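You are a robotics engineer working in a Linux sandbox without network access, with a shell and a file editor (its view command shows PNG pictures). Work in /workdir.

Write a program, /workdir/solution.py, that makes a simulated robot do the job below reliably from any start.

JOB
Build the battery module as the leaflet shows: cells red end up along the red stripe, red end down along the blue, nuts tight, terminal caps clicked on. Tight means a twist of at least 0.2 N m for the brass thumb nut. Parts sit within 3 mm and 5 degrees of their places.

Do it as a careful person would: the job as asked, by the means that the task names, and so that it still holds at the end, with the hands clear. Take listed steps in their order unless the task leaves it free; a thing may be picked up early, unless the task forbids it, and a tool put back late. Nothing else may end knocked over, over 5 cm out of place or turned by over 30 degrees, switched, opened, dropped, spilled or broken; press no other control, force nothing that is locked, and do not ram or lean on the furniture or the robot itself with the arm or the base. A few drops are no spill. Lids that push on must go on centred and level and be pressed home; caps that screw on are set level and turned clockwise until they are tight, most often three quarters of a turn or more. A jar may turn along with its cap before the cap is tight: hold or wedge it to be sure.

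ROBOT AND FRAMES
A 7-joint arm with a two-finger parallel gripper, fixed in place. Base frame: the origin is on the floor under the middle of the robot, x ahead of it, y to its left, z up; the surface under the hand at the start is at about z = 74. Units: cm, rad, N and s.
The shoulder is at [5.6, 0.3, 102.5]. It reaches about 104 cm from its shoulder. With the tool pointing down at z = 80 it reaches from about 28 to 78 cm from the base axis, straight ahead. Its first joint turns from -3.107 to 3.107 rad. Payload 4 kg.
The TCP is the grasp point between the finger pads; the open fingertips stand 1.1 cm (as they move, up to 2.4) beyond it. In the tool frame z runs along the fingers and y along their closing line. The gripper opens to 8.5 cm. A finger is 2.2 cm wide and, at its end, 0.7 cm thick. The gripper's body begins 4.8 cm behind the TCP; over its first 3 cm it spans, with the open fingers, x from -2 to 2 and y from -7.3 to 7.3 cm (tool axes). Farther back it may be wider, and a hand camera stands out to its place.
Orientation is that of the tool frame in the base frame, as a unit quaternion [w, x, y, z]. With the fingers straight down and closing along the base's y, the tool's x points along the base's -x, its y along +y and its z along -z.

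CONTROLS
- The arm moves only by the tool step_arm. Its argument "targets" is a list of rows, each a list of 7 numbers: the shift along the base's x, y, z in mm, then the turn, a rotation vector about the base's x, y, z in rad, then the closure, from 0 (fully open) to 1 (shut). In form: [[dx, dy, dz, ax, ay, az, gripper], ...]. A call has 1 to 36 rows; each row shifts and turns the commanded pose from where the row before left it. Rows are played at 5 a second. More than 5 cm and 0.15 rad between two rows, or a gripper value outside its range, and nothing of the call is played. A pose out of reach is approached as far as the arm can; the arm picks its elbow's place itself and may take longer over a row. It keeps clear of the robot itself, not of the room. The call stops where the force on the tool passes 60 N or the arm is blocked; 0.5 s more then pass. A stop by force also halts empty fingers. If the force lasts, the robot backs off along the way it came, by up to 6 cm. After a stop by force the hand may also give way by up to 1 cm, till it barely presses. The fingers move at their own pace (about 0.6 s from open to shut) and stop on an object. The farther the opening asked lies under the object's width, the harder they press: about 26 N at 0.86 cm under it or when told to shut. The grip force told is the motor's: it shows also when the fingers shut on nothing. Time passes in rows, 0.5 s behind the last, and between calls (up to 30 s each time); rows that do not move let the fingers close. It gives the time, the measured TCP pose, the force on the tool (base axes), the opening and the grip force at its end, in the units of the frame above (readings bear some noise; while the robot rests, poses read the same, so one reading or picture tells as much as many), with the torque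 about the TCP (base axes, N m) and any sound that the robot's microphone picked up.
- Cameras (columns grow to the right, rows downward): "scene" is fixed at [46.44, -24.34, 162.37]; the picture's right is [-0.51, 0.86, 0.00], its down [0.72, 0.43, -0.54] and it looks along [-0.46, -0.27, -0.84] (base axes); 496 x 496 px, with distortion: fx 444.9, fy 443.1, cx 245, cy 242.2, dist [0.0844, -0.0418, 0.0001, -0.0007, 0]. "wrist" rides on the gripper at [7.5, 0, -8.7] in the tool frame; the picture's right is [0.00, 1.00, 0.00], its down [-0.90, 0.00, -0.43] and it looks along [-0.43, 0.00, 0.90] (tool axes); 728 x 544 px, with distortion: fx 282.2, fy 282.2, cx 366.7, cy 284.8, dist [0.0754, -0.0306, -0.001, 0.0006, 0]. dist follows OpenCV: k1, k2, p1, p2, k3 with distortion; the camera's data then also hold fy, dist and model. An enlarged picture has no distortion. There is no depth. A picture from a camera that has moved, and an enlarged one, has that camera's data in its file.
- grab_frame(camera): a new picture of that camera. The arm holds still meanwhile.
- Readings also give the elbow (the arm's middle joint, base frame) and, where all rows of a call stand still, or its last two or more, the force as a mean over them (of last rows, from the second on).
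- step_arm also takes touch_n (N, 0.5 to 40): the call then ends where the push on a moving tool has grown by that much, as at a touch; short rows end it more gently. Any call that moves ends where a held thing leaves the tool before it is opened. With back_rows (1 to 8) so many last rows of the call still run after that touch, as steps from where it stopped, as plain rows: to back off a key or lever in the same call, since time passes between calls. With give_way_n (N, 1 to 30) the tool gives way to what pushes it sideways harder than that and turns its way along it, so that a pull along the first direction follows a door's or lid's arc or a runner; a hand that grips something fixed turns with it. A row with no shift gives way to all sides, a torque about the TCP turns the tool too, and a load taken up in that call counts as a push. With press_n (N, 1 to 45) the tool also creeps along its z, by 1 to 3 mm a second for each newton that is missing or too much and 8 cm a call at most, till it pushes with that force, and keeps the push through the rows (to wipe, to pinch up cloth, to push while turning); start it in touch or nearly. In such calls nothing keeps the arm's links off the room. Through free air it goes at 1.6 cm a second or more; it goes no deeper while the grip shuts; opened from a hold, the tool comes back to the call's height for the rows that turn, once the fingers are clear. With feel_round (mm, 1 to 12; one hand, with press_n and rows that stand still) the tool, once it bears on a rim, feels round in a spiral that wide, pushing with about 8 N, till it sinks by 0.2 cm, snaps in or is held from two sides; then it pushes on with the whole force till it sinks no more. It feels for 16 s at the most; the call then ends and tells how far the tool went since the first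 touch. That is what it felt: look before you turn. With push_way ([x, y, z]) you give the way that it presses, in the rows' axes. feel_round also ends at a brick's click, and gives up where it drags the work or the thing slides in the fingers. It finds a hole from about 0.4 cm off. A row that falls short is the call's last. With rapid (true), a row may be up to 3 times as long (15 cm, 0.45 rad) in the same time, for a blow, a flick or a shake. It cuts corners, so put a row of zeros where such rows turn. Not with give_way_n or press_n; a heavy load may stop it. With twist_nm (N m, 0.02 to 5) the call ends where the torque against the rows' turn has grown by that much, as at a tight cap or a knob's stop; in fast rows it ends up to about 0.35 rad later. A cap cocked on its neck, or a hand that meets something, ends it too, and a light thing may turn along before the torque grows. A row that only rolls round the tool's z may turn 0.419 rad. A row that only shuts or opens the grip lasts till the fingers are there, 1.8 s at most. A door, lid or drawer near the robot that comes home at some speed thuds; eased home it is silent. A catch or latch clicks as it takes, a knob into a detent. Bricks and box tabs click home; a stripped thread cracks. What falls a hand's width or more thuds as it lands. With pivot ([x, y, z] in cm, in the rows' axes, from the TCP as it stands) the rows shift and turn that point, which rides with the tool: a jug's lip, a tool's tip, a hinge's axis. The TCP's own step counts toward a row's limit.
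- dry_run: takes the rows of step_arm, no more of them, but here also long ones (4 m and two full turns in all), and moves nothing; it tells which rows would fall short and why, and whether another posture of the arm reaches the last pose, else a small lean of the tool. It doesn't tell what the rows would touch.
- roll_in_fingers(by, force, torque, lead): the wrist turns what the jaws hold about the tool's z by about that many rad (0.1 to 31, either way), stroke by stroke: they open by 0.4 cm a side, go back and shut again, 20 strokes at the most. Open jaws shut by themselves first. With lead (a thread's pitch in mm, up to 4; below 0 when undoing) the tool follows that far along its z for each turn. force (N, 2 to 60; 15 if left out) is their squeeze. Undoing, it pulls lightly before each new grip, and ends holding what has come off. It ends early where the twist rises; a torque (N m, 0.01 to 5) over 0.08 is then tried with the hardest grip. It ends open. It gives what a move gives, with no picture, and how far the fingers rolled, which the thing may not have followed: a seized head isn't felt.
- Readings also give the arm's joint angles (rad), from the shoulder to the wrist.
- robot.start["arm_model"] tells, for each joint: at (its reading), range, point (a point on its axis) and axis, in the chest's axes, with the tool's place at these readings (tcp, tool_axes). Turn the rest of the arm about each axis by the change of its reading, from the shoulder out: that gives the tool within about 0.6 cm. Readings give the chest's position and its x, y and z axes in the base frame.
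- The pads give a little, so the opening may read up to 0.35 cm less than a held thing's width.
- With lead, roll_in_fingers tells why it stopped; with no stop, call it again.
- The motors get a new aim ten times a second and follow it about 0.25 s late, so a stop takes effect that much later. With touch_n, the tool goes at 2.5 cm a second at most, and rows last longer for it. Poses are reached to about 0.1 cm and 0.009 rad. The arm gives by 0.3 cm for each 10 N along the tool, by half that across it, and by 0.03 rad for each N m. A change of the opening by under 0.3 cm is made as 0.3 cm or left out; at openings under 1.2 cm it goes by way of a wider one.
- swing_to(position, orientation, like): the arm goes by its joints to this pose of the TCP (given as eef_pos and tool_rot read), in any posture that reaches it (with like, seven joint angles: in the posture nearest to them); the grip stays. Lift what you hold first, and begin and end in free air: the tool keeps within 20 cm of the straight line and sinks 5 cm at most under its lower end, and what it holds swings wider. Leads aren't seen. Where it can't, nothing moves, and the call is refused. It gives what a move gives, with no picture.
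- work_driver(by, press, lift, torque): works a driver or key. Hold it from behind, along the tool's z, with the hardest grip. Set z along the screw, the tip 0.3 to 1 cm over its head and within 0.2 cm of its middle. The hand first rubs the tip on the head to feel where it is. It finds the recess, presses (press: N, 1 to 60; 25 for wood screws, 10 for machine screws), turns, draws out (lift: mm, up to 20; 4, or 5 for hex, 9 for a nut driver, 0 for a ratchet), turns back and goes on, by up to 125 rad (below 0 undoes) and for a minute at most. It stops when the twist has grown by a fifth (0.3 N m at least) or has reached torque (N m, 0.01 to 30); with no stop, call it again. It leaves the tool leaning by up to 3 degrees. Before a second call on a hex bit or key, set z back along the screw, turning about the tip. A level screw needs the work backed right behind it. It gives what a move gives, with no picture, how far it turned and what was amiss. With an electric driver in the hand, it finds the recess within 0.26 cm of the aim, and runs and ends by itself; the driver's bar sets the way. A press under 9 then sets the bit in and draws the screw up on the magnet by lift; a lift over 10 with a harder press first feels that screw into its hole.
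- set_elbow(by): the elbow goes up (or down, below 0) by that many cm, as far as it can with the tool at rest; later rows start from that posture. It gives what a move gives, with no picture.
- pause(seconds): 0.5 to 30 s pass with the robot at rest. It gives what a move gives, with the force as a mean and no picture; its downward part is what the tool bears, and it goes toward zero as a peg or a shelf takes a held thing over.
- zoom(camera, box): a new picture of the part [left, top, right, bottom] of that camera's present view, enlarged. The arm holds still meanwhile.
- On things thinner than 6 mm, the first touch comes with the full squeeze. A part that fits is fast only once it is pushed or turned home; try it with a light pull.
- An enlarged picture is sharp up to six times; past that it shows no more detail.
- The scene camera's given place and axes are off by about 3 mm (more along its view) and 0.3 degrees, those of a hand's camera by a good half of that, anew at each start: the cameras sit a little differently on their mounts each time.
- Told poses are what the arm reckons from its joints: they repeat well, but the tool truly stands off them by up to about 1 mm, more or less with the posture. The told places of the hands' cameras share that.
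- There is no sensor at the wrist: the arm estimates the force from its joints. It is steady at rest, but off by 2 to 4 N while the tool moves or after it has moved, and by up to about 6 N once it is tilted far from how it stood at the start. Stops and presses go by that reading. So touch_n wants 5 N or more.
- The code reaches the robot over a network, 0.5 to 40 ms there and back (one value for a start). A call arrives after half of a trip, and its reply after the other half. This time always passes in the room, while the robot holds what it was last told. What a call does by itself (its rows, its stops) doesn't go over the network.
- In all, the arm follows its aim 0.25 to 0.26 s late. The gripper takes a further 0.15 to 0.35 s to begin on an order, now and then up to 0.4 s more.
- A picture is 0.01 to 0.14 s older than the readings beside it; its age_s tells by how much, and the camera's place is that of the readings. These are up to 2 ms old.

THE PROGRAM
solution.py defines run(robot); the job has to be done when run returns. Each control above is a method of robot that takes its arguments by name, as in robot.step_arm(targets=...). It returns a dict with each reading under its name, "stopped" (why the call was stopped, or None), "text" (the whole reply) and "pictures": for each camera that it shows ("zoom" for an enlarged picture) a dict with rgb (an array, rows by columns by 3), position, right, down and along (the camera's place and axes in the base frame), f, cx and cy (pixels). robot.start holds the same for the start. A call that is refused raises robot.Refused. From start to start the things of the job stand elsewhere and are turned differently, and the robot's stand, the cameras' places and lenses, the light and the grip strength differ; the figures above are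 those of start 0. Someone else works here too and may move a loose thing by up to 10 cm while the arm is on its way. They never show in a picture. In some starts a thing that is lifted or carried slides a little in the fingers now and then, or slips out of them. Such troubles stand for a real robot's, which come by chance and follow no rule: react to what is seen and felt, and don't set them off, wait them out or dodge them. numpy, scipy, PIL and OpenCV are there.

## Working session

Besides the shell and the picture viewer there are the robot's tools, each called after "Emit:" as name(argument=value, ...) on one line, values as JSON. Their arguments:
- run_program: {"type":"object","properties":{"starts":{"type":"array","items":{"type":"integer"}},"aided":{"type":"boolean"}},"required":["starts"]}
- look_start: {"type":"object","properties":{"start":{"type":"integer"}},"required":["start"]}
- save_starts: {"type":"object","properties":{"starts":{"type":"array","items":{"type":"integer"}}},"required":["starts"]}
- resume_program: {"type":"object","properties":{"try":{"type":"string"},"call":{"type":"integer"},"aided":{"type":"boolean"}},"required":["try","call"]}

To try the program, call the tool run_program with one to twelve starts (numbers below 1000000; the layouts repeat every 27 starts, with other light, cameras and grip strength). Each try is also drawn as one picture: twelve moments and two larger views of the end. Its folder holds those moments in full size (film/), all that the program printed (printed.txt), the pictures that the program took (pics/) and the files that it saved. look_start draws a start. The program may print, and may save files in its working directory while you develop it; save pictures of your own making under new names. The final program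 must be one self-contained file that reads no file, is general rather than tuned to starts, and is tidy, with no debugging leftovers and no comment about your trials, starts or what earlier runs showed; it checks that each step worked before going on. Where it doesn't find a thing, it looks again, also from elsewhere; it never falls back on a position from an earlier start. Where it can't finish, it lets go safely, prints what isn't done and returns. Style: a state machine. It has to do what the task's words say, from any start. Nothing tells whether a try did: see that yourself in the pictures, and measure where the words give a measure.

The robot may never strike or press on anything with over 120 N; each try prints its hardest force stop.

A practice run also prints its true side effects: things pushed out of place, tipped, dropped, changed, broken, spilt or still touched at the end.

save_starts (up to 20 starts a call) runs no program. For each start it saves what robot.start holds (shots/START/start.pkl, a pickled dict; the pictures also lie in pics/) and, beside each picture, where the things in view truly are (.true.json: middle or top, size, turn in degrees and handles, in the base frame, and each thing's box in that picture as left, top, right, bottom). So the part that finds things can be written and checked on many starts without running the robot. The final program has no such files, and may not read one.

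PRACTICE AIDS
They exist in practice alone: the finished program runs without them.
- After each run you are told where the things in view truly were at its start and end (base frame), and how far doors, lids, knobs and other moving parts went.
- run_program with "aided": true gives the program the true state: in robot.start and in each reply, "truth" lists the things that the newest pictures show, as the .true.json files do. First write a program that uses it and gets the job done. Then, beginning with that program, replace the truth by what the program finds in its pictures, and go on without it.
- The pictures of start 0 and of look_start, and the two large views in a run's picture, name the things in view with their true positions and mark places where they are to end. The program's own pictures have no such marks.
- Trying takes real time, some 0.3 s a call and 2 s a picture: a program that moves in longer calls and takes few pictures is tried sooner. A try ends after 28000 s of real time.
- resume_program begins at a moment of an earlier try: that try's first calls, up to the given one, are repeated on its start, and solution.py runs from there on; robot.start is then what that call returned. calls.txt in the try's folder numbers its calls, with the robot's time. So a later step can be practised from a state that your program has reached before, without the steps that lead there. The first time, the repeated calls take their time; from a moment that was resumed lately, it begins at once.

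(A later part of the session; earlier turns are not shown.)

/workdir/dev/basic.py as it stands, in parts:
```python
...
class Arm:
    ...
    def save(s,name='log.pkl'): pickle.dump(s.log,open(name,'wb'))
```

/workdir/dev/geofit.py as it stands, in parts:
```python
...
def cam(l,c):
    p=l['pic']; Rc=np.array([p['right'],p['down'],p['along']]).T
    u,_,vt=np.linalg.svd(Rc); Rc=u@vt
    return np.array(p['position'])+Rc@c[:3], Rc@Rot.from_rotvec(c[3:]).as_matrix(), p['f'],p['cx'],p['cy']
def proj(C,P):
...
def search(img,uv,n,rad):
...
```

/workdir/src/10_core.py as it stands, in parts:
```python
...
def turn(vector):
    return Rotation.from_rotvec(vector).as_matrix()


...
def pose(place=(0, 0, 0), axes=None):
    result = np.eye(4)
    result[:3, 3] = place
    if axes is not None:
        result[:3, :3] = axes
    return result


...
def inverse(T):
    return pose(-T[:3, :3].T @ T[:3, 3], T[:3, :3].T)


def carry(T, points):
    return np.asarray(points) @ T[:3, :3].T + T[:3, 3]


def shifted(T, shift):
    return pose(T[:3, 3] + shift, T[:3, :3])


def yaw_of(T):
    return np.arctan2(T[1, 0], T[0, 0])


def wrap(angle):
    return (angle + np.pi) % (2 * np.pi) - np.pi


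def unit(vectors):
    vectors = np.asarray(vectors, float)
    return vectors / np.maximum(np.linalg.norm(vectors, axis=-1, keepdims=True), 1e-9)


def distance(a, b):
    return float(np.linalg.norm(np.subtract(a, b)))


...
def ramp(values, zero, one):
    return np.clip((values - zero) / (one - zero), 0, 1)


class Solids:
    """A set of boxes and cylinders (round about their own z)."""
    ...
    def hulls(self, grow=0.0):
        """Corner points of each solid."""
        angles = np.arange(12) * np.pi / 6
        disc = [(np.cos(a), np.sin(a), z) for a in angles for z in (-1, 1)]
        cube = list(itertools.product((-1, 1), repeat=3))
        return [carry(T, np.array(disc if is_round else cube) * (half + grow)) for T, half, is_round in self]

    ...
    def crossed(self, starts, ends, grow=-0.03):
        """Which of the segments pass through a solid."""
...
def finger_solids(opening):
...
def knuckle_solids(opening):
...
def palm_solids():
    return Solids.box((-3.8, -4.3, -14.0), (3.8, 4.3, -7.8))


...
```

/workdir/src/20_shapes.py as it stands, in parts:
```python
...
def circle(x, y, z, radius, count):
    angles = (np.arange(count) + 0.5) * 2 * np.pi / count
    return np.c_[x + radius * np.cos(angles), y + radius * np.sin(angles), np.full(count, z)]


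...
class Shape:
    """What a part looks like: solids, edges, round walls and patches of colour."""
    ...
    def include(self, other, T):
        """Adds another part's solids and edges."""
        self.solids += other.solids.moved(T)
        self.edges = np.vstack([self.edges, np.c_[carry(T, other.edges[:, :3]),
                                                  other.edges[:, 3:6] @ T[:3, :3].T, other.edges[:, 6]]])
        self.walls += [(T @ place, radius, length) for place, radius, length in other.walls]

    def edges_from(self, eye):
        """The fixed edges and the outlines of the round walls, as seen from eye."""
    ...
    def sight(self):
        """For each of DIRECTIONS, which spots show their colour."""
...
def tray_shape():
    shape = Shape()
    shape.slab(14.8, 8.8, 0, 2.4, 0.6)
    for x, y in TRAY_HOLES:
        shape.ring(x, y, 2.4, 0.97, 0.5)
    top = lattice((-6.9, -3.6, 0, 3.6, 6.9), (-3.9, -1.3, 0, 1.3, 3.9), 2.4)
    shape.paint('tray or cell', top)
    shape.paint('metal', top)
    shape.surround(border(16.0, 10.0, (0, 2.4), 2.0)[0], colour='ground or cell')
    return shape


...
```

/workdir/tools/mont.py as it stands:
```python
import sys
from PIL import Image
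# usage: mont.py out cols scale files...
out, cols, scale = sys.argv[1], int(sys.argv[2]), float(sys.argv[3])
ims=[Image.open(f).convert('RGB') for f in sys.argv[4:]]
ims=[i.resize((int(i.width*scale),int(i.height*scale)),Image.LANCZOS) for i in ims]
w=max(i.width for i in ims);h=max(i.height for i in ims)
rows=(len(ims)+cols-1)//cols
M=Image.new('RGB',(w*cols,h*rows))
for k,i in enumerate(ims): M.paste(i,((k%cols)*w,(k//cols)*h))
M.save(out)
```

```bash
cd /workdir/src && cat > 30_vision.py <<'E'


# ---------------------------------------------------------------- pictures

def colour_maps(rgb, valid):
    """For each colour name, how well each pixel matches it (0 to 1)."""
    red, green, blue = np.moveaxis(cv2.GaussianBlur(rgb, (0, 0), 0.8) + 6, -1, 0)
    warm, cold = np.log(red / green), np.log(blue / green)
    teal = ramp(warm, -0.05, -0.11) * ramp(warm, -0.7, -0.55) * ramp(cold, -0.24, -0.15) * ramp(cold, 0.17, 0.09)
    table = green[valid & (teal > 0.7)]
    light = np.log(green / (np.median(table) if table.size > 0.03 * valid.size else 130.0))
    grey = ramp(warm, -0.14, -0.07) * ramp(warm, 0.25, 0.15) * ramp(cold, -0.25, -0.15) * ramp(cold, 0.25, 0.15)
    maps = {
        'table': teal * ramp(light, -1.2, -0.8),
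        'green': ramp(cold, -0.12, -0.22) * ramp(warm, -0.12, -0.25),
        'red': ramp(warm, 0.2, 0.4) * ramp(cold + 0.2 * warm, -0.25, -0.12),
        'orange': ramp(warm, 0.12, 0.28) * ramp(cold + 0.2 * warm, -0.08, -0.2),
        'yellow': ramp(cold, -0.1, -0.19) * ramp(warm + 0.4 * cold, 0.12, 0.04) * ramp(warm, -0.18, -0.1),
        'blue': ramp(cold, 0.08, 0.17),
        'dark': np.maximum(grey * ramp(light, -0.05, -0.3), ramp(light, -0.9, -1.3) * ramp(warm, 0.4, 0.25)),
        'metal': np.maximum(grey * ramp(light, -0.75, -0.45), ramp(light, 0.35, 0.5) * ramp(cold, -0.15, -0.08)),
        'paper': ramp(warm, -0.06, 0.0) * ramp(light, -0.1, 0.15),
    }
    maps['ground'] = np.maximum(maps['table'], maps['blue'] * ramp(cold, 0.5, 0.4))
    maps['cell'] = np.maximum(maps['green'], maps['red'])
    maps['bar'] = np.maximum(maps['metal'], ramp(warm, 0.0, 0.08) * ramp(cold + 0.2 * warm, 0.05, 0.0))
    maps['tray or cell'] = np.maximum(maps['metal'], maps['cell'])
    maps['ground or cell'] = np.maximum(maps['ground'], maps['cell'])
    for name in ('table', 'cell', 'orange', 'yellow'):
        maps['not ' + name] = 1 - maps[name]
    maps['warmth'] = warm - cold
    return maps


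class View:
    """A picture without distortion, and the pose of its camera."""

    def __init__(self, picture, correction=np.eye(4), hand=Solids()):
        rgb = np.asarray(picture['rgb'], np.float32)
        self.height, self.width = rgb.shape[:2]
        self.focal, self.centre = float(picture['f']), np.array([picture['cx'], picture['cy']], float)
        self.valid = np.ones(rgb.shape[:2], bool)
        if 'dist' in picture:
            lens, ideal = (np.array([[self.focal, 0, self.centre[0]], [0, fy, self.centre[1]], [0, 0, 1]])
                           for fy in (picture['fy'], self.focal))
            u, v = cv2.initUndistortRectifyMap(lens, np.array(picture['dist'], float), None, ideal,
                                               (self.width, self.height), cv2.CV_32FC1)
            rgb = np.clip(cv2.remap(rgb, u, v, cv2.INTER_CUBIC, borderMode=cv2.BORDER_REPLICATE), 0, 255)
            self.valid = (u > 0) & (v > 0) & (u < self.width - 1) & (v < self.height - 1)
        left, _, right = np.linalg.svd(np.column_stack([picture[k] for k in ('right', 'down', 'along')]))
        self.told = pose(picture['position'], left @ right)
        self.pose = self.told @ correction
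        self.hand = hand
        self.rgb = rgb
        self.smooth = cv2.GaussianBlur(rgb, (0, 0), 0.7)
        self._colours = self._clear = None

    @property
    def eye(self):
        return self.pose[:3, 3]

    @property
    def colours(self):
        if self._colours is None:
            self._colours = colour_maps(self.rgb, self.valid)
        return self._colours

    @property
    def clear(self):
        """Mask of the pixels that show something other than the hand."""
        if self._clear is None:
            v, u = np.mgrid[1.5:self.height + 1.5:4, 1.5:self.width + 1.5:4]
            ends = self.eye + 40 * self.rays(np.c_[u.ravel(), v.ravel()])
            hidden = self.hand.crossed(self.eye, ends, 0.15).reshape(u.shape)
            self._clear = self.valid & ~hidden.repeat(4, 0).repeat(4, 1)[:self.height, :self.width]
        return self._clear

    def project(self, points):
        local = (np.asarray(points) - self.eye) @ self.pose[:3, :3]
        return self.focal * local[..., :2] / np.maximum(local[..., 2:], 0.05) + self.centre

    def rays(self, pixels):
        return unit(np.c_[(pixels - self.centre) / self.focal, np.ones(len(pixels))] @ self.pose[:3, :3].T)

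    def on_plane(self, pixels, z):
        rays = self.rays(pixels)
        return self.eye + rays * (z - self.eye[2]) / np.minimum(rays[:, 2:], -0.05)

    def lookup(self, image, pixels):
        """Values of an image at the pixels; zero outside the picture."""
        u, v = np.moveaxis(np.rint(pixels).astype(int), -1, 0)
        inside = (u >= 1) & (v >= 1) & (u < self.width - 1) & (v < self.height - 1)
        return image[v * inside, u * inside] * inside

    def scale(self, point):
        """Pixels per cm at a point."""
        return self.focal / max((point - self.eye) @ self.pose[:3, 2], 1.0)

    def cover(self, solids, grow=0.0):
        """Mask of the pixels that the solids cover."""
        mask = np.zeros((self.height, self.width), np.uint8)
        for corners in solids.hulls(grow):
            if np.max((corners - self.eye) @ self.pose[:3, 2]) > 1:
                pixels = np.clip(self.project(corners), -20000, 20000).astype(np.int32)
                cv2.fillConvexPoly(mask, cv2.convexHull(pixels), 1)
        return mask > 0


# ---------------------------------------------------------------- finding by colour

def colour_score(view, shape, poses, known):
    """How well the shape's colours match at each pose (0 to 1), and the share that is in sight.

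    Pixels outside the mask known speak neither for nor against a pose.
    """
    poses = np.reshape(poses, (-1, 4, 4))
    spots = shape.spots
    scores, shares = [], []
    for batch in np.array_split(poses, len(poses) // 2000 + 1):
        middle = batch[:, :3, :3] @ spots.mean(0) + batch[:, :3, 3]
        toward_eye = np.einsum('hji,hj->hi', batch[:, :3, :3], view.eye - middle)
        shown = shape.sight[np.argmax(toward_eye @ DIRECTIONS.T, axis=1)]
        pixels = view.project(spots @ batch[:, :3, :3].transpose(0, 2, 1) + batch[:, None, :3, 3])
        seen = shown & view.lookup(known, pixels)
        logs, weights, own, first = 0.0, 1e-6, np.zeros(len(spots), bool), 0
        for colour, points, beside in shape.patches:
            part = slice(first, first + len(points))
            first += len(points)
            own[part] = not beside
            count, hidden = seen[:, part].sum(1), (shown[:, part] & ~seen[:, part]).sum(1)
            matched = (view.lookup(view.colours[colour], pixels[:, part]) * seen[:, part]).sum(1)
            weight = np.minimum(count + hidden, 4) / 4
            logs = logs + weight * np.log(0.03 + (matched + 0.15 * hidden + 0.05) / (count + 0.3 * hidden + 0.1))
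            weights = weights + weight
        scores.append(np.exp(logs / weights))
        shares.append(seen[:, own].sum(1) / np.maximum(shown[:, own].sum(1), 1))
    return np.concatenate(scores), np.concatenate(shares)


def nudged(T, deltas, pivot, axes):
    """The pose after each delta: a shift and a turn about the pivot, both in the given axes."""
    deltas = np.reshape(deltas, (-1, 6))
    turns = turn(deltas[:, 3:] @ axes.T)
    poses = np.tile(np.eye(4), (len(deltas), 1, 1))
    poses[:, :3, :3] = turns @ T[:3, :3]
    poses[:, :3, 3] = turns @ (T[:3, 3] - pivot) + pivot + deltas[:, :3] @ axes.T
    return poses


RANDOM = np.random.default_rng(1)


def climb(view, shape, T, sigma, known):
    """Improves a pose's colour score by a shrinking random search."""
    pivot = carry(T, shape.spots.mean(0))
    mean, sigma = np.zeros(6), np.array(sigma, float)
    for _ in range(4):
        deltas = mean + sigma * RANDOM.standard_normal((150, 6))
        scores, _ = colour_score(view, shape, nudged(T, deltas, pivot, np.eye(3)), known)
        best = deltas[np.argsort(-scores)[:15]]
        mean, sigma = best.mean(0), best.std(0) + 0.15 * sigma
    return nudged(T, mean, pivot, np.eye(3))[0]


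def proposals(view, kind, rest, table, region, known, most):
    """The best-scoring places of a kind of part in one resting pose, within a region of the picture."""
    colour, heights = kind.seed
    v, u = np.nonzero(region & (view.colours[colour] > 0.5))
    if not len(u):
        return []
    pitch = float(np.clip(0.1 * kind.radius, 0.4, 1.2))
    places = np.vstack([view.on_plane(np.c_[u, v], table + z)[:, :2] for z in heights])
    places = np.unique(np.rint(places / pitch), axis=0) * pitch
    span = kind.span if abs(rest[2, 2]) > 0.9 else 2 * np.pi
    yaws = np.arange(0, span, 0.12 if kind.radius > 2 else 0.25) if span else [0.0]
    places = places[RANDOM.permutation(len(places))[:60000 // len(yaws)]]
    middle = carry(rest, kind.shape.spots.mean(0)) * (kind.radius < 2) * (1, 1, 0)
    poses = np.repeat([at(z=table, yaw=yaw) @ shifted(rest, -middle) for yaw in yaws], len(places), axis=0)
    places = np.tile(places, (len(yaws), 1))
    poses[:, :2, 3] += places
    scores, _ = colour_score(view, kind.shape, poses, known)
    found = []
    while len(found) < most and scores.max() > 0.45:
        best = np.argmax(scores)
        found.append(climb(view, kind.shape, poses[best], (pitch, pitch, 0, 0, 0, 0.08 if span else 0), known))
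        scores[np.linalg.norm(places - places[best], axis=1) < max(1.5, 0.4 * kind.radius)] = 0
    return found


# ---------------------------------------------------------------- measuring by edges

@dataclass
class Fit:
    pose: np.ndarray
    support: float = 0.0        # share of the edges in sight that lie on an edge of the picture
    share: float = 0.0          # share of the edges that are in sight
    matches: tuple = ()         # points of the shape, their pixels, normals and weights


def edges_in_sight(view, shape, T, blockers):
    edges = shape.edges_from(carry(inverse(T), view.eye))
    edges = edges[~shape.solids.moved(T).crossed(carry(T, edges[:, :3]), view.eye)]
    points = carry(T, edges[:, :3])
    seen = view.lookup(view.valid, view.project(points)) & ~(blockers + view.hand).crossed(points, view.eye)
    return edges[seen], edges[seen, 6].sum() / max(edges[:, 6].sum(), 1e-6)


def edge_profiles(view, pixels, normals, reach):
    """Strength of the picture's edges across each model edge, at offsets up to reach."""
    step = max(0.5, reach / 24)
    lag = max(1, int(round(0.75 / step)))
    offsets = np.arange(-int(reach / step) - lag, int(reach / step) + lag + 1) * step
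    lines = pixels[:, None] + offsets[:, None] * normals[:, None]
    along = normals[:, None, ::-1] * (1, -1)
    colours = np.mean([cv2.remap(view.smooth, (lines + k * along).astype(np.float32), None, cv2.INTER_LINEAR,
                                 borderMode=cv2.BORDER_REPLICATE) for k in (-1.5, 0, 1.5)], axis=0)
    change = np.linalg.norm(colours[:, 2 * lag:] - colours[:, :-2 * lag], axis=2)
    level = colours.mean((1, 2))[:, None]
    return offsets[lag:-lag], change / (level + 40)


def edge_peaks(offsets, strength):
    """Offset and merit (0 to 1) of every peak in the profiles."""
    before, here, after = strength[:, :-2], strength[:, 1:-1], strength[:, 2:]
    part = 0.5 * (before - after) / np.minimum(before - 2 * here + after, -1e-9)
    merit = here ** 2 / (here ** 2 + 0.07 ** 2) * (here >= before) * (here > after)
    merit *= np.sqrt(here / (strength.max(1, keepdims=True) + 1e-9))
    return offsets[1:-1] + np.clip(part, -1, 1) * (offsets[1] - offsets[0]), merit


def best_jump(offsets, strength, slopes, weights, sigma):
    """The delta that brings most edges onto edges of the picture, by a shrinking random search."""
    merit = (strength ** 2 / (strength ** 2 + 0.2 ** 2)).astype(np.float32)
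    step, rows = offsets[1] - offsets[0], np.arange(len(strength))
    mean, scatter = np.zeros(6), sigma.copy()
    for count, blur in ((1500, 2.5), (500, 2.0), (300, 1.2), (200, 0.8)):
        soft = cv2.GaussianBlur(merit, (15, 1), blur)
        deltas = mean + scatter * RANDOM.standard_normal((count, 6))
        columns = np.clip(np.rint((deltas @ slopes.T - offsets[0]) / step).astype(int), 0, len(offsets) - 1)
        scores = soft[rows, columns] @ weights / weights.sum() - 0.002 * ((deltas / sigma) ** 2).sum(1)
        best = deltas[np.argsort(-scores)[:8]]
        mean, scatter = best[:3].mean(0), 0.7 * best.std(0) + 0.1 * scatter
    return mean


def fit_edges(view, shape, start, sigma, blockers=Solids(), pivot=None, axes=np.eye(3)):
    """Fits a shape's edges to the picture. sigma tells how uncertain the start is in each delta."""
    sigma = np.maximum(sigma, 1e-4)
    pivot = carry(start, shape.edges[:, :3].mean(0)) if pivot is None else pivot
    delta = np.zeros(6)
    for reach in (None, 7.0, 4.0, 3.0):
        T = nudged(start, delta, pivot, axes)[0]
        edges, share = edges_in_sight(view, shape, T, blockers)
        if len(edges) < 12:
            return Fit(start)
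        points, weights = carry(T, edges[:, :3]), edges[:, 6]
        pixels = view.project(points)
        normals = unit(view.project(points + 0.01 * edges[:, 3:6] @ T[:3, :3].T) - pixels)[:, ::-1] * (-1, 1)
        probes = nudged(start, delta + 1e-3 * np.eye(6), pivot, axes)
        slopes = np.column_stack([((view.project(carry(probe, edges[:, :3])) - pixels) * normals).sum(1) * 1e3
                                  for probe in probes])
        if reach is None:
            reach = 2.5 * np.percentile(np.linalg.norm(slopes * sigma, axis=1), 80)
            if reach > 3:
                delta = best_jump(*edge_profiles(view, pixels, normals, min(reach + 2, 150)), slopes, weights, sigma)
            continue
        peaks, merit = edge_peaks(*edge_profiles(view, pixels, normals, reach))
        step = np.zeros(6)
        for width in np.linspace(reach / 2.5, reach / 4, 4):
            belief = merit * np.exp(-0.5 * ((peaks - (slopes @ step)[:, None]) / width) ** 2)
            total = belief.sum(1)
            aim, trust = (belief * peaks).sum(1) / (total + 1e-9), weights * total / (total + 0.15)
            weighted = slopes * (trust * min(1.0, 40 / weights.sum()) / 0.2)[:, None]
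            step = np.linalg.solve(weighted.T @ slopes + np.diag(sigma ** -2.0), weighted.T @ aim - delta / sigma ** 2)
        delta = delta + step
    near = (merit * (np.abs(peaks - (slopes @ step)[:, None]) < 1.3)).max(1)
    return Fit(nudged(start, delta, pivot, axes)[0], float(near @ weights / weights.sum()), share,
               (edges[:, :3], pixels + aim[:, None] * normals, normals, trust))


def calibrate(views, fits):
    """The wrist camera's offset from its told place, and the pose of the thing seen in all views."""
    start = fits[0].pose
    sigma = np.array([0.25, 0.25, 0.25, 0.004, 0.004, 0.004, 5, 5, 0.5, 0.002, 0.002, 1])

    def unpack(x):
        return pose(x[:3], turn(x[3:6])), nudged(start, x[6:], start[:3, 3], np.eye(3))[0]

    def misfit(x):
        correction, T = unpack(x)
        errors = [x / sigma]
        for view, fit in zip(views, fits):
            points, pixels, normals, trust = fit.matches
            view.pose = view.told @ correction
            errors.append(((view.project(carry(T, points)) - pixels) * normals).sum(1) * np.sqrt(trust) * 0.6)
        return np.concatenate(errors)

    return unpack(least_squares(misfit, np.zeros(12), x_scale=sigma, loss='soft_l1').x)
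E
cat > 40_world.py <<'E'


# ---------------------------------------------------------------- what lies where

SHOULDER = np.array([6.0, 0.0, 102.5])


def reach_of(point):
    return float(np.hypot(point[0] - SHOULDER[0], point[1] - SHOULDER[1]))


def bearing_of(point):
    return float(np.arctan2(point[1] - SHOULDER[1], point[0] - SHOULDER[0]))


@dataclass(eq=False)
class Thing:
    name: str
    pose: np.ndarray
    warmth: float = 0.0         # how coppery it has looked
    sharpness: float = 0.0      # pixels per cm of the picture that it was last measured in

    @property
    def kind(self):
        return KINDS[self.name]

    @property
    def solids(self):
        return self.kind.shape.solids.moved(self.pose)

    @property
    def middle(self):
        return carry(self.pose, self.kind.shape.solids.poses[0, :3, 3])


class World:
    """The things on the table, kept up to date from pictures."""

    def __init__(self):
        self.table = NOMINAL_TABLE
        self.things = []            # all that stands on the table, the base included
        self.mounted = []           # parts of the module, with poses in the base's frame
        self.held = None

    def all(self, name):
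        return [thing for thing in self.things if thing.name == name]

    def one(self, name):
        return next(iter(self.all(name)), None)

    def missing(self, name):
        elsewhere = self.mounted + ([self.held] if self.held else [])
        return KINDS[name].count - sum(thing.name == name for thing in self.things + elsewhere)

    def shape_of(self, thing):
        """The thing's shape; that of the base includes what is mounted on it."""
        if thing.name != 'base' or not self.mounted:
            return thing.kind.shape
        shape = Shape()
        shape.include(thing.kind.shape, np.eye(4))
        for part in self.mounted:
            shape.include(part.kind.shape, part.pose)
        return shape

    def solids(self, but=()):
        total = Solids()
        for thing in self.things + ([self.held] if self.held else []):
            if thing not in but:
                total += self.shape_of(thing).solids.moved(thing.pose)
        return total

    def own_solids(self, thing):
        """What hides a thing's colours, apart from the thing itself."""
        solids = self.solids(but=[thing])
        if thing.name == 'base':
            for part in self.mounted:
                solids += part.solids.moved(thing.pose)
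        return solids

    # ---- one thing

    def looseness(self, thing, slack):
        """Uncertainty of a thing's pose: it rests on the table, or perhaps askew on the rack."""
        spin = min(0.1, 0.4 * slack / thing.kind.radius ** 0.5) if thing.kind.span else 0
        if thing.name in ('frame', 'clamp'):
            return np.array([slack, slack, slack, 0.25 * slack, 0.15 * slack, spin])
        if thing.name == 'cell':
            return np.array([slack, slack, 0.02, 0, 0, 0.2 * slack * (abs(thing.pose[2, 2]) < 0.5)])
        return np.array([slack, slack, 0.02, 0, 0, spin])

    def measure(self, view, thing, slack, blockers):
        """Fits a thing near its pose; a bar is tried either way round."""
        starts = [thing.pose] + ([thing.pose @ at(yaw=np.pi)] if thing.name == 'bar' else [])
        fits = [fit_edges(view, self.shape_of(thing), start, self.looseness(thing, slack), blockers)
                for start in starts]
        return max(fits, key=lambda fit: fit.support)

    def adopt(self, view, thing, fit):
        thing.pose, thing.sharpness = fit.pose, view.scale(thing.middle) * fit.share
        if thing.name == 'bar':
            spots = view.project(carry(thing.pose, thing.kind.shape.patches[0][1]))
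            warmth = view.lookup(view.colours['warmth'], spots)[view.lookup(view.clear, spots)]
            if len(warmth) > 8:
                thing.warmth = max(thing.warmth, float(np.percentile(warmth, 70)))

    def known_pixels(self, view, thing):
        """Mask of the pixels that are not taken by the hand or by what stands before or beside the thing."""
        solids = self.own_solids(thing)
        if thing.name == 'cell' or thing.name in ('frame', 'clamp'):
            under = [other for other in self.things if other.name in ('tray', 'rack')]
            solids = self.solids(but=[thing] + under)
        return view.clear & ~view.cover(solids, 0.1)

    def confirm(self, view, thing):
        """Measures a thing anew. True: it is there; False: it is gone; None: the picture can't tell."""
        known = self.known_pixels(view, thing)
        (score,), (share,) = colour_score(view, thing.kind.shape, thing.pose, known)
        if share < 0.45:
            return None
        fit = self.measure(view, thing, 0.35, self.solids(but=[thing]))
        (fitted,), _ = colour_score(view, thing.kind.shape, fit.pose, known)
        if fitted > 0.6 and fit.support > 0.3:
            moved = distance(carry(fit.pose, (0, 0, 0)), thing.pose[:3, 3]) > 0.4 and fitted > score + 0.05
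            if moved or view.scale(thing.middle) * fit.share > 0.7 * thing.sharpness:
                self.adopt(view, thing, fit)
            return True
        return False if max(score, fitted) < 0.5 and share > 0.6 else None

    # ---- the whole picture

    def table_region(self, view):
        """Mask of the table top within the arm's working range."""
        table = ((view.colours['table'] > 0.6) & view.clear).astype(np.uint8)
        table = cv2.morphologyEx(table, cv2.MORPH_OPEN, np.ones((9, 9), np.uint8))
        region = np.zeros_like(table)
        if table.any():
            cv2.fillConvexPoly(region, cv2.convexHull(cv2.findNonZero(table)), 1)
        return (region > 0) & view.clear

    def seek_in_tray(self, view):
        tray, kind = self.one('tray'), KINDS['cell']
        for x, y in TRAY_HOLES if tray else []:
            place = tray.pose @ at(x, y, 0.4)
            if any(distance(cell.middle[:2], place[:2, 3]) < 1.5 for cell in self.all('cell')):
                continue
            options = []
            for rest in kind.rests:
                cell = Thing('cell', place @ rest)
                fit = self.measure(view, cell, 0.15, self.solids())
                (score,), (share,) = colour_score(view, kind.shape, fit.pose, view.clear & ~view.cover(tray.solids) | view.clear)
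                options.append((score * (share > 0.6) * (fit.support > 0.3), cell, fit))
            score, cell, fit = max(options, key=lambda option: option[0])
            if score > 0.6 and self.missing('cell'):
                self.adopt(view, cell, fit)
                self.things.append(cell)

    def seek(self, view, name, region):
        """Looks for the missing things of one kind."""
        kind = KINDS[name]
        if name == 'cell':
            self.seek_in_tray(view)
        if not self.missing(name):
            return
        known = view.clear & ~view.cover(self.solids(), 0.1)
        found = []
        for rest in kind.rests:
            for start in proposals(view, kind, rest, self.table, region & known, known, self.missing(name) + 2):
                thing = Thing(name, start)
                fit = self.measure(view, thing, 0.8 if name == 'frame' else 0.3, self.solids())
                (score,), (share,) = colour_score(view, kind.shape, fit.pose, known)
                if score > 0.65 and fit.support > 0.3 and share > (0.25 if name in ('leaflet', 'rack') else 0.6):
                    found.append((score + fit.support, thing, fit))
        for _, thing, fit in sorted(found, key=lambda entry: -entry[0]):
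            self.adopt(view, thing, fit)
            apart = all(distance(thing.middle[:2], other.middle[:2]) > 1.5 for other in self.things)
            if apart and self.missing(name):
                self.things.append(thing)

    def update(self, view):
        """Checks what is known against a picture and looks for what is missing."""
        for thing in list(self.things):
            if self.confirm(view, thing) is False:
                self.things.remove(thing)
        region = self.table_region(view)
        for name in KINDS:
            if self.missing(name):
                self.seek(view, name, region)
E
cd /workdir; cat > dev/lib.py <<'E'
import glob,sys,types,pickle,time
import numpy as np, cv2
def load(upto='99'):
    src=''.join(open(f).read() for f in sorted(glob.glob('/workdir/src/*.py')) if f.split('/')[-1][:2]<=upto)
    open('/workdir/out/_sol.py','w').write(src)
    sys.path.insert(0,'/workdir/out'); import _sol
    return _sol
def overlay(S,view,items,scale=1):
    im=np.ascontiguousarray(view.rgb.astype(np.uint8))
    im[~view.clear]=(im[~view.clear]*0.5+(60,0,60)).astype(np.uint8)
    if scale!=1: im=cv2.resize(im,None,fx=scale,fy=scale,interpolation=cv2.INTER_CUBIC)
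    for label,shape,T in items:
        e,_=S.edges_in_sight(view,shape,T,S.Solids())
        uv=(view.project(S.carry(T,e[:,:3]))+.5)*scale-.5
        for u,v in uv: cv2.circle(im,(int(round(u*16)),int(round(v*16))),9,(255,0,255),-1,cv2.LINE_AA,4)
        if len(uv) and label: cv2.putText(im,label,(int(uv[:,0].min()),int(uv[:,1].min())-2),0,0.35,(255,255,0),1,cv2.LINE_AA)
    return im
def hand(S,l):
    T=S.pose(l['p'],l['R']); return (S.finger_solids(l['w'])+S.knuckle_solids(l['w'])+S.palm_solids()).moved(T)
E
cat > dev/t_survey.py <<'E'
import sys; sys.path.insert(0,'/workdir/dev')
from lib import *
S=load('40')
from PIL import Image
NAMES={'module base':'base','cooling plate':'cooler','upper cell frame':'frame','clamp plate':'clamp','round battery cell':'cell','nickel bus bar':'bar','copper bus bar':'bar','red terminal cap':'red cap','black terminal cap':'black cap'}
for s in sys.argv[1:]:
    L=pickle.load(open(f'/workdir/runs/008_start{s}/log.pkl','rb'))
    W=S.World()
    for k,i in enumerate((1,3)):
        t=time.time()
        v=S.View(L[i]['pic'],hand=hand(S,L[i])); W.update(v)
        print(s,i,round(time.time()-t,1),{n:W.missing(n) for n in S.KINDS if W.missing(n)})
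        Image.fromarray(overlay(S,v,[(t.name+('v' if t.pose[2,2]<0 else ''),t.kind.shape,t.pose) for t in W.things])).save(f'/workdir/out/sv{s}_{k}.png')
    out=[]
    for t in L[0]['all']:
        c=W.all(NAMES[t['name']])
        if not c: out.append(f"{NAMES[t['name']]}:MISSING"); continue
        b=min(c,key=lambda b:S.distance(b.middle[:2],t['centre'][:2]))
        d=S.distance(b.middle[:2],t['centre'][:2]); tilt=np.degrees(np.arccos(b.pose[2,2]))
        dy=np.degrees(S.wrap(S.yaw_of(b.pose)-np.radians(t['yaw']+180*('copper' in t['name'])))) if b.kind.span else 0
        if b.name in('frame','clamp','cooler'): dy=(dy+90)%180-90
        if d>.3 or abs(dy)>2 or abs(tilt-t['tilt'])>2: out.append(f"{b.name}: d{d:.2f} yaw{dy:.0f} tilt{tilt:.0f}/{t['tilt']}")
        if b.name=='bar': out.append(f"{t['name'][:2]} {b.warmth:.2f}")
    print('   ',out)
E
python dev/t_survey.py 0 2 3 7 9 10
```

```text
0 1 1.6 {'leaflet': 1, 'cell': 7, 'rack': 1}
0 3 1.1 {'leaflet': 1, 'clamp': 1, 'cell': 3, 'cooler': 1, 'rack': 1}
    ['base: d0.31 yaw-0 tilt0/0', 'cooler:MISSING', 'clamp:MISSING', 'cell: d0.39 yaw0 tilt0/0', 'cell: d0.38 yaw0 tilt0/0', 'cell: d3.84 yaw0 tilt0/180', 'cell: d0.32 yaw0 tilt0/0', 'cell: d3.32 yaw0 tilt0/180', 'cell: d0.32 yaw0 tilt0/0', 'cell: d0.34 yaw0 tilt0/0', 'cell: d3.83 yaw0 tilt0/180', 'bar: d0.31 yaw0 tilt0/0', 'ni 0.07', 'co 0.88']
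2 1 1.3 {'leaflet': 1, 'frame': 1, 'clamp': 1, 'tray': 1, 'cell': 8, 'cooler': 1, 'rack': 1}
2 3 1.5 {'leaflet': 1, 'clamp': 1, 'cell': 3, 'cooler': 1, 'rack': 1}
    ['base: d0.49 yaw0 tilt0/0', 'cooler:MISSING', 'clamp:MISSING', 'cell: d3.79 yaw0 tilt0/180', 'cell: d0.45 yaw0 tilt0/0', 'cell: d3.41 yaw0 tilt0/180', 'cell: d3.85 yaw0 tilt0/180', 'bar: d0.50 yaw-0 tilt0/0', 'ni 0.11', 'bar: d0.55 yaw0 tilt0/0', 'co 0.92', 'red cap: d1.03 yaw0 tilt0/0', 'black cap: d0.36 yaw0 tilt0/0']
3 1 1.9 {'leaflet': 1, 'cell': 5, 'black cap': 1, 'rack': 1}
3 3 0.5 {'leaflet': 1, 'cell': 2, 'rack': 1}
    ['base: d0.38 yaw-0 tilt0/0', 'clamp: d3.99 yaw29 tilt5/0', 'cell: d3.75 yaw0 tilt0/180', 'cell: d1.05 yaw0 tilt180/180', 'cell: d3.66 yaw0 tilt0/180', 'bar: d0.41 yaw0 tilt0/0', 'ni 0.03', 'bar: d0.66 yaw0 tilt0/0', 'co 0.89']
7 1 1.7 {'leaflet': 1, 'clamp': 1, 'cell': 4, 'rack': 1}
7 3 0.9 {'leaflet': 1, 'clamp': 1, 'cell': 4, 'cooler': 1, 'rack': 1}
    ['cooler:MISSING', 'clamp:MISSING', 'cell: d0.33 yaw0 tilt0/0', 'cell: d3.95 yaw0 tilt0/180', 'cell: d15.51 yaw0 tilt0/0', 'cell: d3.26 yaw0 tilt0/180', 'cell: d0.33 yaw0 tilt0/0', 'cell: d0.32 yaw0 tilt0/0', 'cell: d3.95 yaw0 tilt0/180', 'ni 0.06', 'co 0.97']
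9 1 1.8 {'leaflet': 1, 'cell': 4, 'black cap': 1}
9 3 0.4 {'leaflet': 1, 'cell': 4, 'black cap': 1}
    ['cell: d4.95 yaw0 tilt0/180', 'cell: d20.53 yaw0 tilt0/0', 'cell: d3.53 yaw0 tilt0/180', 'cell: d3.72 yaw0 tilt0/180', 'bar: d62.68 yaw-178 tilt0/0', 'ni 0.00', 'bar: d52.28 yaw167 tilt0/0', 'co 0.00', 'black cap:MISSING']
10 1 1.2 {'leaflet': 1, 'cell': 7, 'cooler': 1, 'nut': 1, 'rack': 1}
10 3 0.9 {'leaflet': 1, 'cell': 3, 'rack': 1}
    ['base: d0.60 yaw-1 tilt0/0', 'cooler: d0.79 yaw-0 tilt0/0', 'frame: d0.43 yaw0 tilt5/4', 'clamp: d0.60 yaw-7 tilt9/0', 'cell: d0.43 yaw0 tilt0/0', 'cell: d0.50 yaw0 tilt0/0', 'cell: d3.98 yaw0 tilt0/180', 'cell: d3.28 yaw0 tilt0/180', 'cell: d0.50 yaw0 tilt0/0', 'cell: d0.47 yaw0 tilt0/0', 'cell: d3.85 yaw0 tilt0/180', 'bar: d0.47 yaw-1 tilt0/0', 'ni 0.10', 'bar: d0.46 yaw0 tilt0/0', 'co 0.91', 'black cap: d0.37 yaw0 tilt0/0']
```

```bash
cd /workdir; cat > dev/t_col.py <<'E'
import sys; sys.path.insert(0,'/workdir/dev')
from lib import *
S=load('40')
from PIL import Image
def classes(v):
    c=v.colours; im=np.zeros((v.height,v.width,3),np.float32)
    for n,col in dict(table=(0,70,70),green=(0,255,0),red=(255,0,0),orange=(255,128,0),yellow=(200,200,0),blue=(0,0,255),dark=(90,0,120),metal=(170,170,170)).items():
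        im+=c[n][...,None]*np.array(col)
    return np.clip(im,0,255).astype(np.uint8)
if __name__=='__main__':
  for s in sys.argv[1:]:
    L=pickle.load(open(f'/workdir/runs/008_start{s}/log.pkl','rb'))
    for k,i in enumerate((1,3)):
        v=S.View(L[i]['pic'],hand=hand(S,L[i]))
        Image.fromarray(classes(v)).save(f'/workdir/out/cl{s}_{k}.png')
E
python dev/t_col.py 0 2 9; python tools/mont.py out/a.png 2 1 out/sv0_1.png out/cl0_1.png out/sv2_1.png out/cl2_1.png out/sv9_0.png out/cl9_0.png
```

```text
(no output)
```

View /workdir/out/a.png

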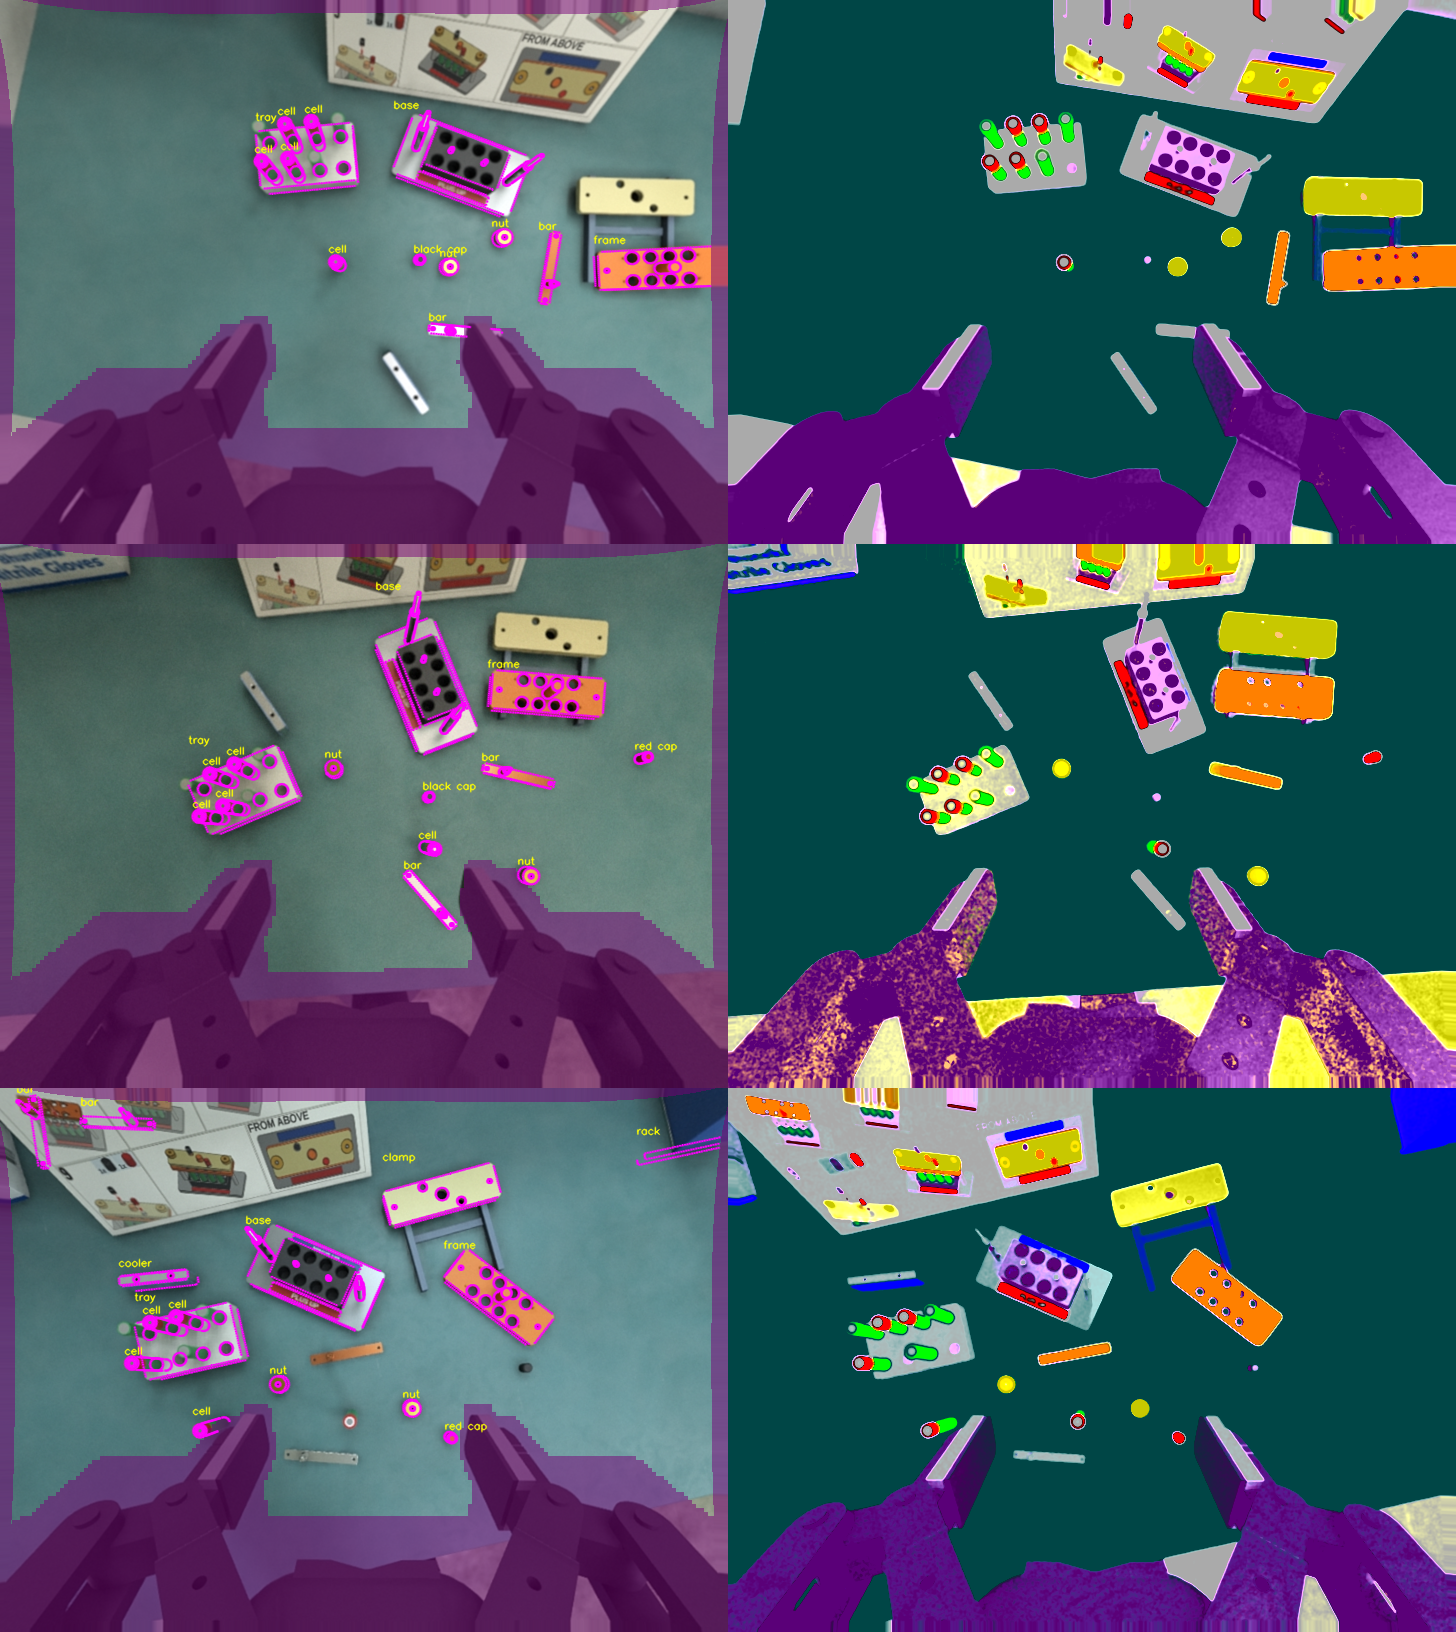

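```bash
cd /workdir; cat > dev/t_wb.py <<'E'
import sys; sys.path.insert(0,'/workdir/dev')
from lib import *
S=load('40')
def stat(v,P):
    uv=v.project(P); ok=v.lookup(v.clear,uv); c=np.stack([v.lookup(v.smooth[...,k],uv[ok]) for k in range(3)],1)+6
    if len(c)<3: return '      -        '
    return '%5.2f %5.2f %3d'%(np.median(np.log(c[:,0]/c[:,1])),np.median(np.log(c[:,2]/c[:,1])),np.median(c[:,1]))
print('start  table | blockdark | plate | clamp | frame | rack-none| coolerside | bluestripe')
for s in (0,2,3,7,9,10):
    L=pickle.load(open(f'/workdir/runs/008_start{s}/log.pkl','rb'))
    T={t['name']:S.at(t['centre'][0],t['centre'][1],t['foot_top_z'][0],np.radians(t['yaw'])) for t in L[0]['all']}
    for i in (0,1,3):
        v=S.View(L[i]['pic'],hand=hand(S,L[i]) if i else S.Solids())
        c=v.smooth[v.colours['table']>.7]+6
        o='%2d %d %5.2f %5.2f %3d'%(s,i,np.median(np.log(c[:,0]/c[:,1])),np.median(np.log(c[:,2]/c[:,1])),np.median(c[:,1]))
        for n,k,j in (('module base','base',0),('module base','base',1),('clamp plate','clamp',0),('upper cell frame','frame',0),('cooling plate','cooler',1),('module base','base',2)):
            o+=' | '+stat(v,S.carry(T[n],S.KINDS[k].shape.patches[j][1]))
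        print(o)
E
python dev/t_wb.py
```

```text
start  table | blockdark | plate | clamp | frame | rack-none| coolerside | bluestripe
 0 0 -0.25 -0.06 128 |  0.03 -0.04  51 |  0.00 -0.04 158 |  0.06 -0.31 211 |  0.51 -0.53 133 | -0.11  0.00  93 |  0.02 -0.04  79
 0 1 -0.29 -0.02 147 | -0.03 -0.00  64 | -0.03 -0.03 128 |  0.03 -0.25 235 |  0.47 -0.47 153 | -0.14  0.07 151 | -0.03  0.01  69
 0 3 -0.31 -0.02 128 | -0.02 -0.01  81 | -0.03 -0.01 199 |  0.03 -0.28 239 |  0.49 -0.57 157 | -0.09  0.06 172 | -0.03  0.02  67
 2 0 -0.32  0.02 138 | -0.10  0.04  73 | -0.11  0.03 191 | -0.04 -0.23 222 |  0.40 -0.48 151 | -0.20  0.08 128 | -0.14  0.04  81
 2 1 -0.26 -0.08 144 |  0.01 -0.06  66 |  0.00 -0.09 122 |  0.06 -0.32 214 |  0.51 -0.55 147 | -0.21  0.12 112 | -0.31  0.41  94
 2 3 -0.28 -0.08 115 |  0.01 -0.05  82 |  0.01 -0.06 187 |  0.06 -0.32 202 |  0.50 -0.57 138 | -0.17 -0.06 100 | -0.05  0.01 158
 3 0 -0.37  0.03 108 | -0.13  0.06  46 | -0.20  0.03  80 | -0.02 -0.25 188 |  0.49 -0.58 103 | -0.35  0.05  80 | -0.29  0.04  79
 3 1 -0.32 -0.02 114 | -0.04  0.01  51 | -0.06 -0.01 114 |  0.02 -0.27 196 |  0.49 -0.53 128 | -0.19  0.08 105 | -0.43  0.51  61
 3 3 -0.31 -0.02 115 | -0.04  0.00  67 | -0.05 -0.00 200 |       -         |  0.54 -0.70 136 | -0.13  0.11 145 | -0.26  0.40  89
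 7 0 -0.34  0.01 148 | -0.06  0.04  58 | -0.07  0.01 115 |  0.01 -0.27 247 |  0.51 -0.74 153 | -0.28  0.10  99 | -0.26  0.30 103
 7 1 -0.27 -0.03 149 |  0.00  0.00  63 | -0.01 -0.02 158 |  0.05 -0.25 243 |  0.46 -0.48 157 | -0.19  0.03  99 | -0.26  0.41 110
 7 3 -0.28 -0.03 127 | -0.01 -0.02  73 | -0.01 -0.01 200 |  0.05 -0.27 235 |  0.49 -0.55 150 | -0.10  0.03 154 |  0.00 -0.01  43
 9 0 -0.31 -0.02 138 | -0.02  0.00  60 | -0.03 -0.02 104 |  0.03 -0.30 222 |  0.53 -0.73 144 | -0.24  0.05  88 | -0.24  0.36  88
 9 1 -0.35  0.02 132 | -0.08  0.04  63 | -0.09  0.03 162 | -0.03 -0.23 229 |  0.42 -0.50 155 | -0.29  0.06  95 | -0.25  0.38  93
 9 3 -0.35  0.02 120 | -0.08  0.04  62 | -0.09  0.04 189 | -0.03 -0.25 217 |  0.45 -0.62 140 | -0.20  0.12  85 | -0.09  0.03  19
10 0 -0.27 -0.04 172 | -0.06 -0.03 111 | -0.04 -0.01 253 | -0.01 -0.17 259 |  0.29 -0.43 188 | -0.14  0.04 167 | -0.20  0.23 164
10 1 -0.26 -0.05 176 | -0.03 -0.04  63 | -0.03 -0.05 147 | -0.01 -0.21 252 |  0.28 -0.38 183 |       -         | -0.22  0.24 126
10 3 -0.29 -0.06 154 | -0.01 -0.04  97 | -0.02 -0.01 250 | -0.01 -0.22 248 |  0.31 -0.44 179 | -0.24  0.07 133 | -0.12  0.20 163
```

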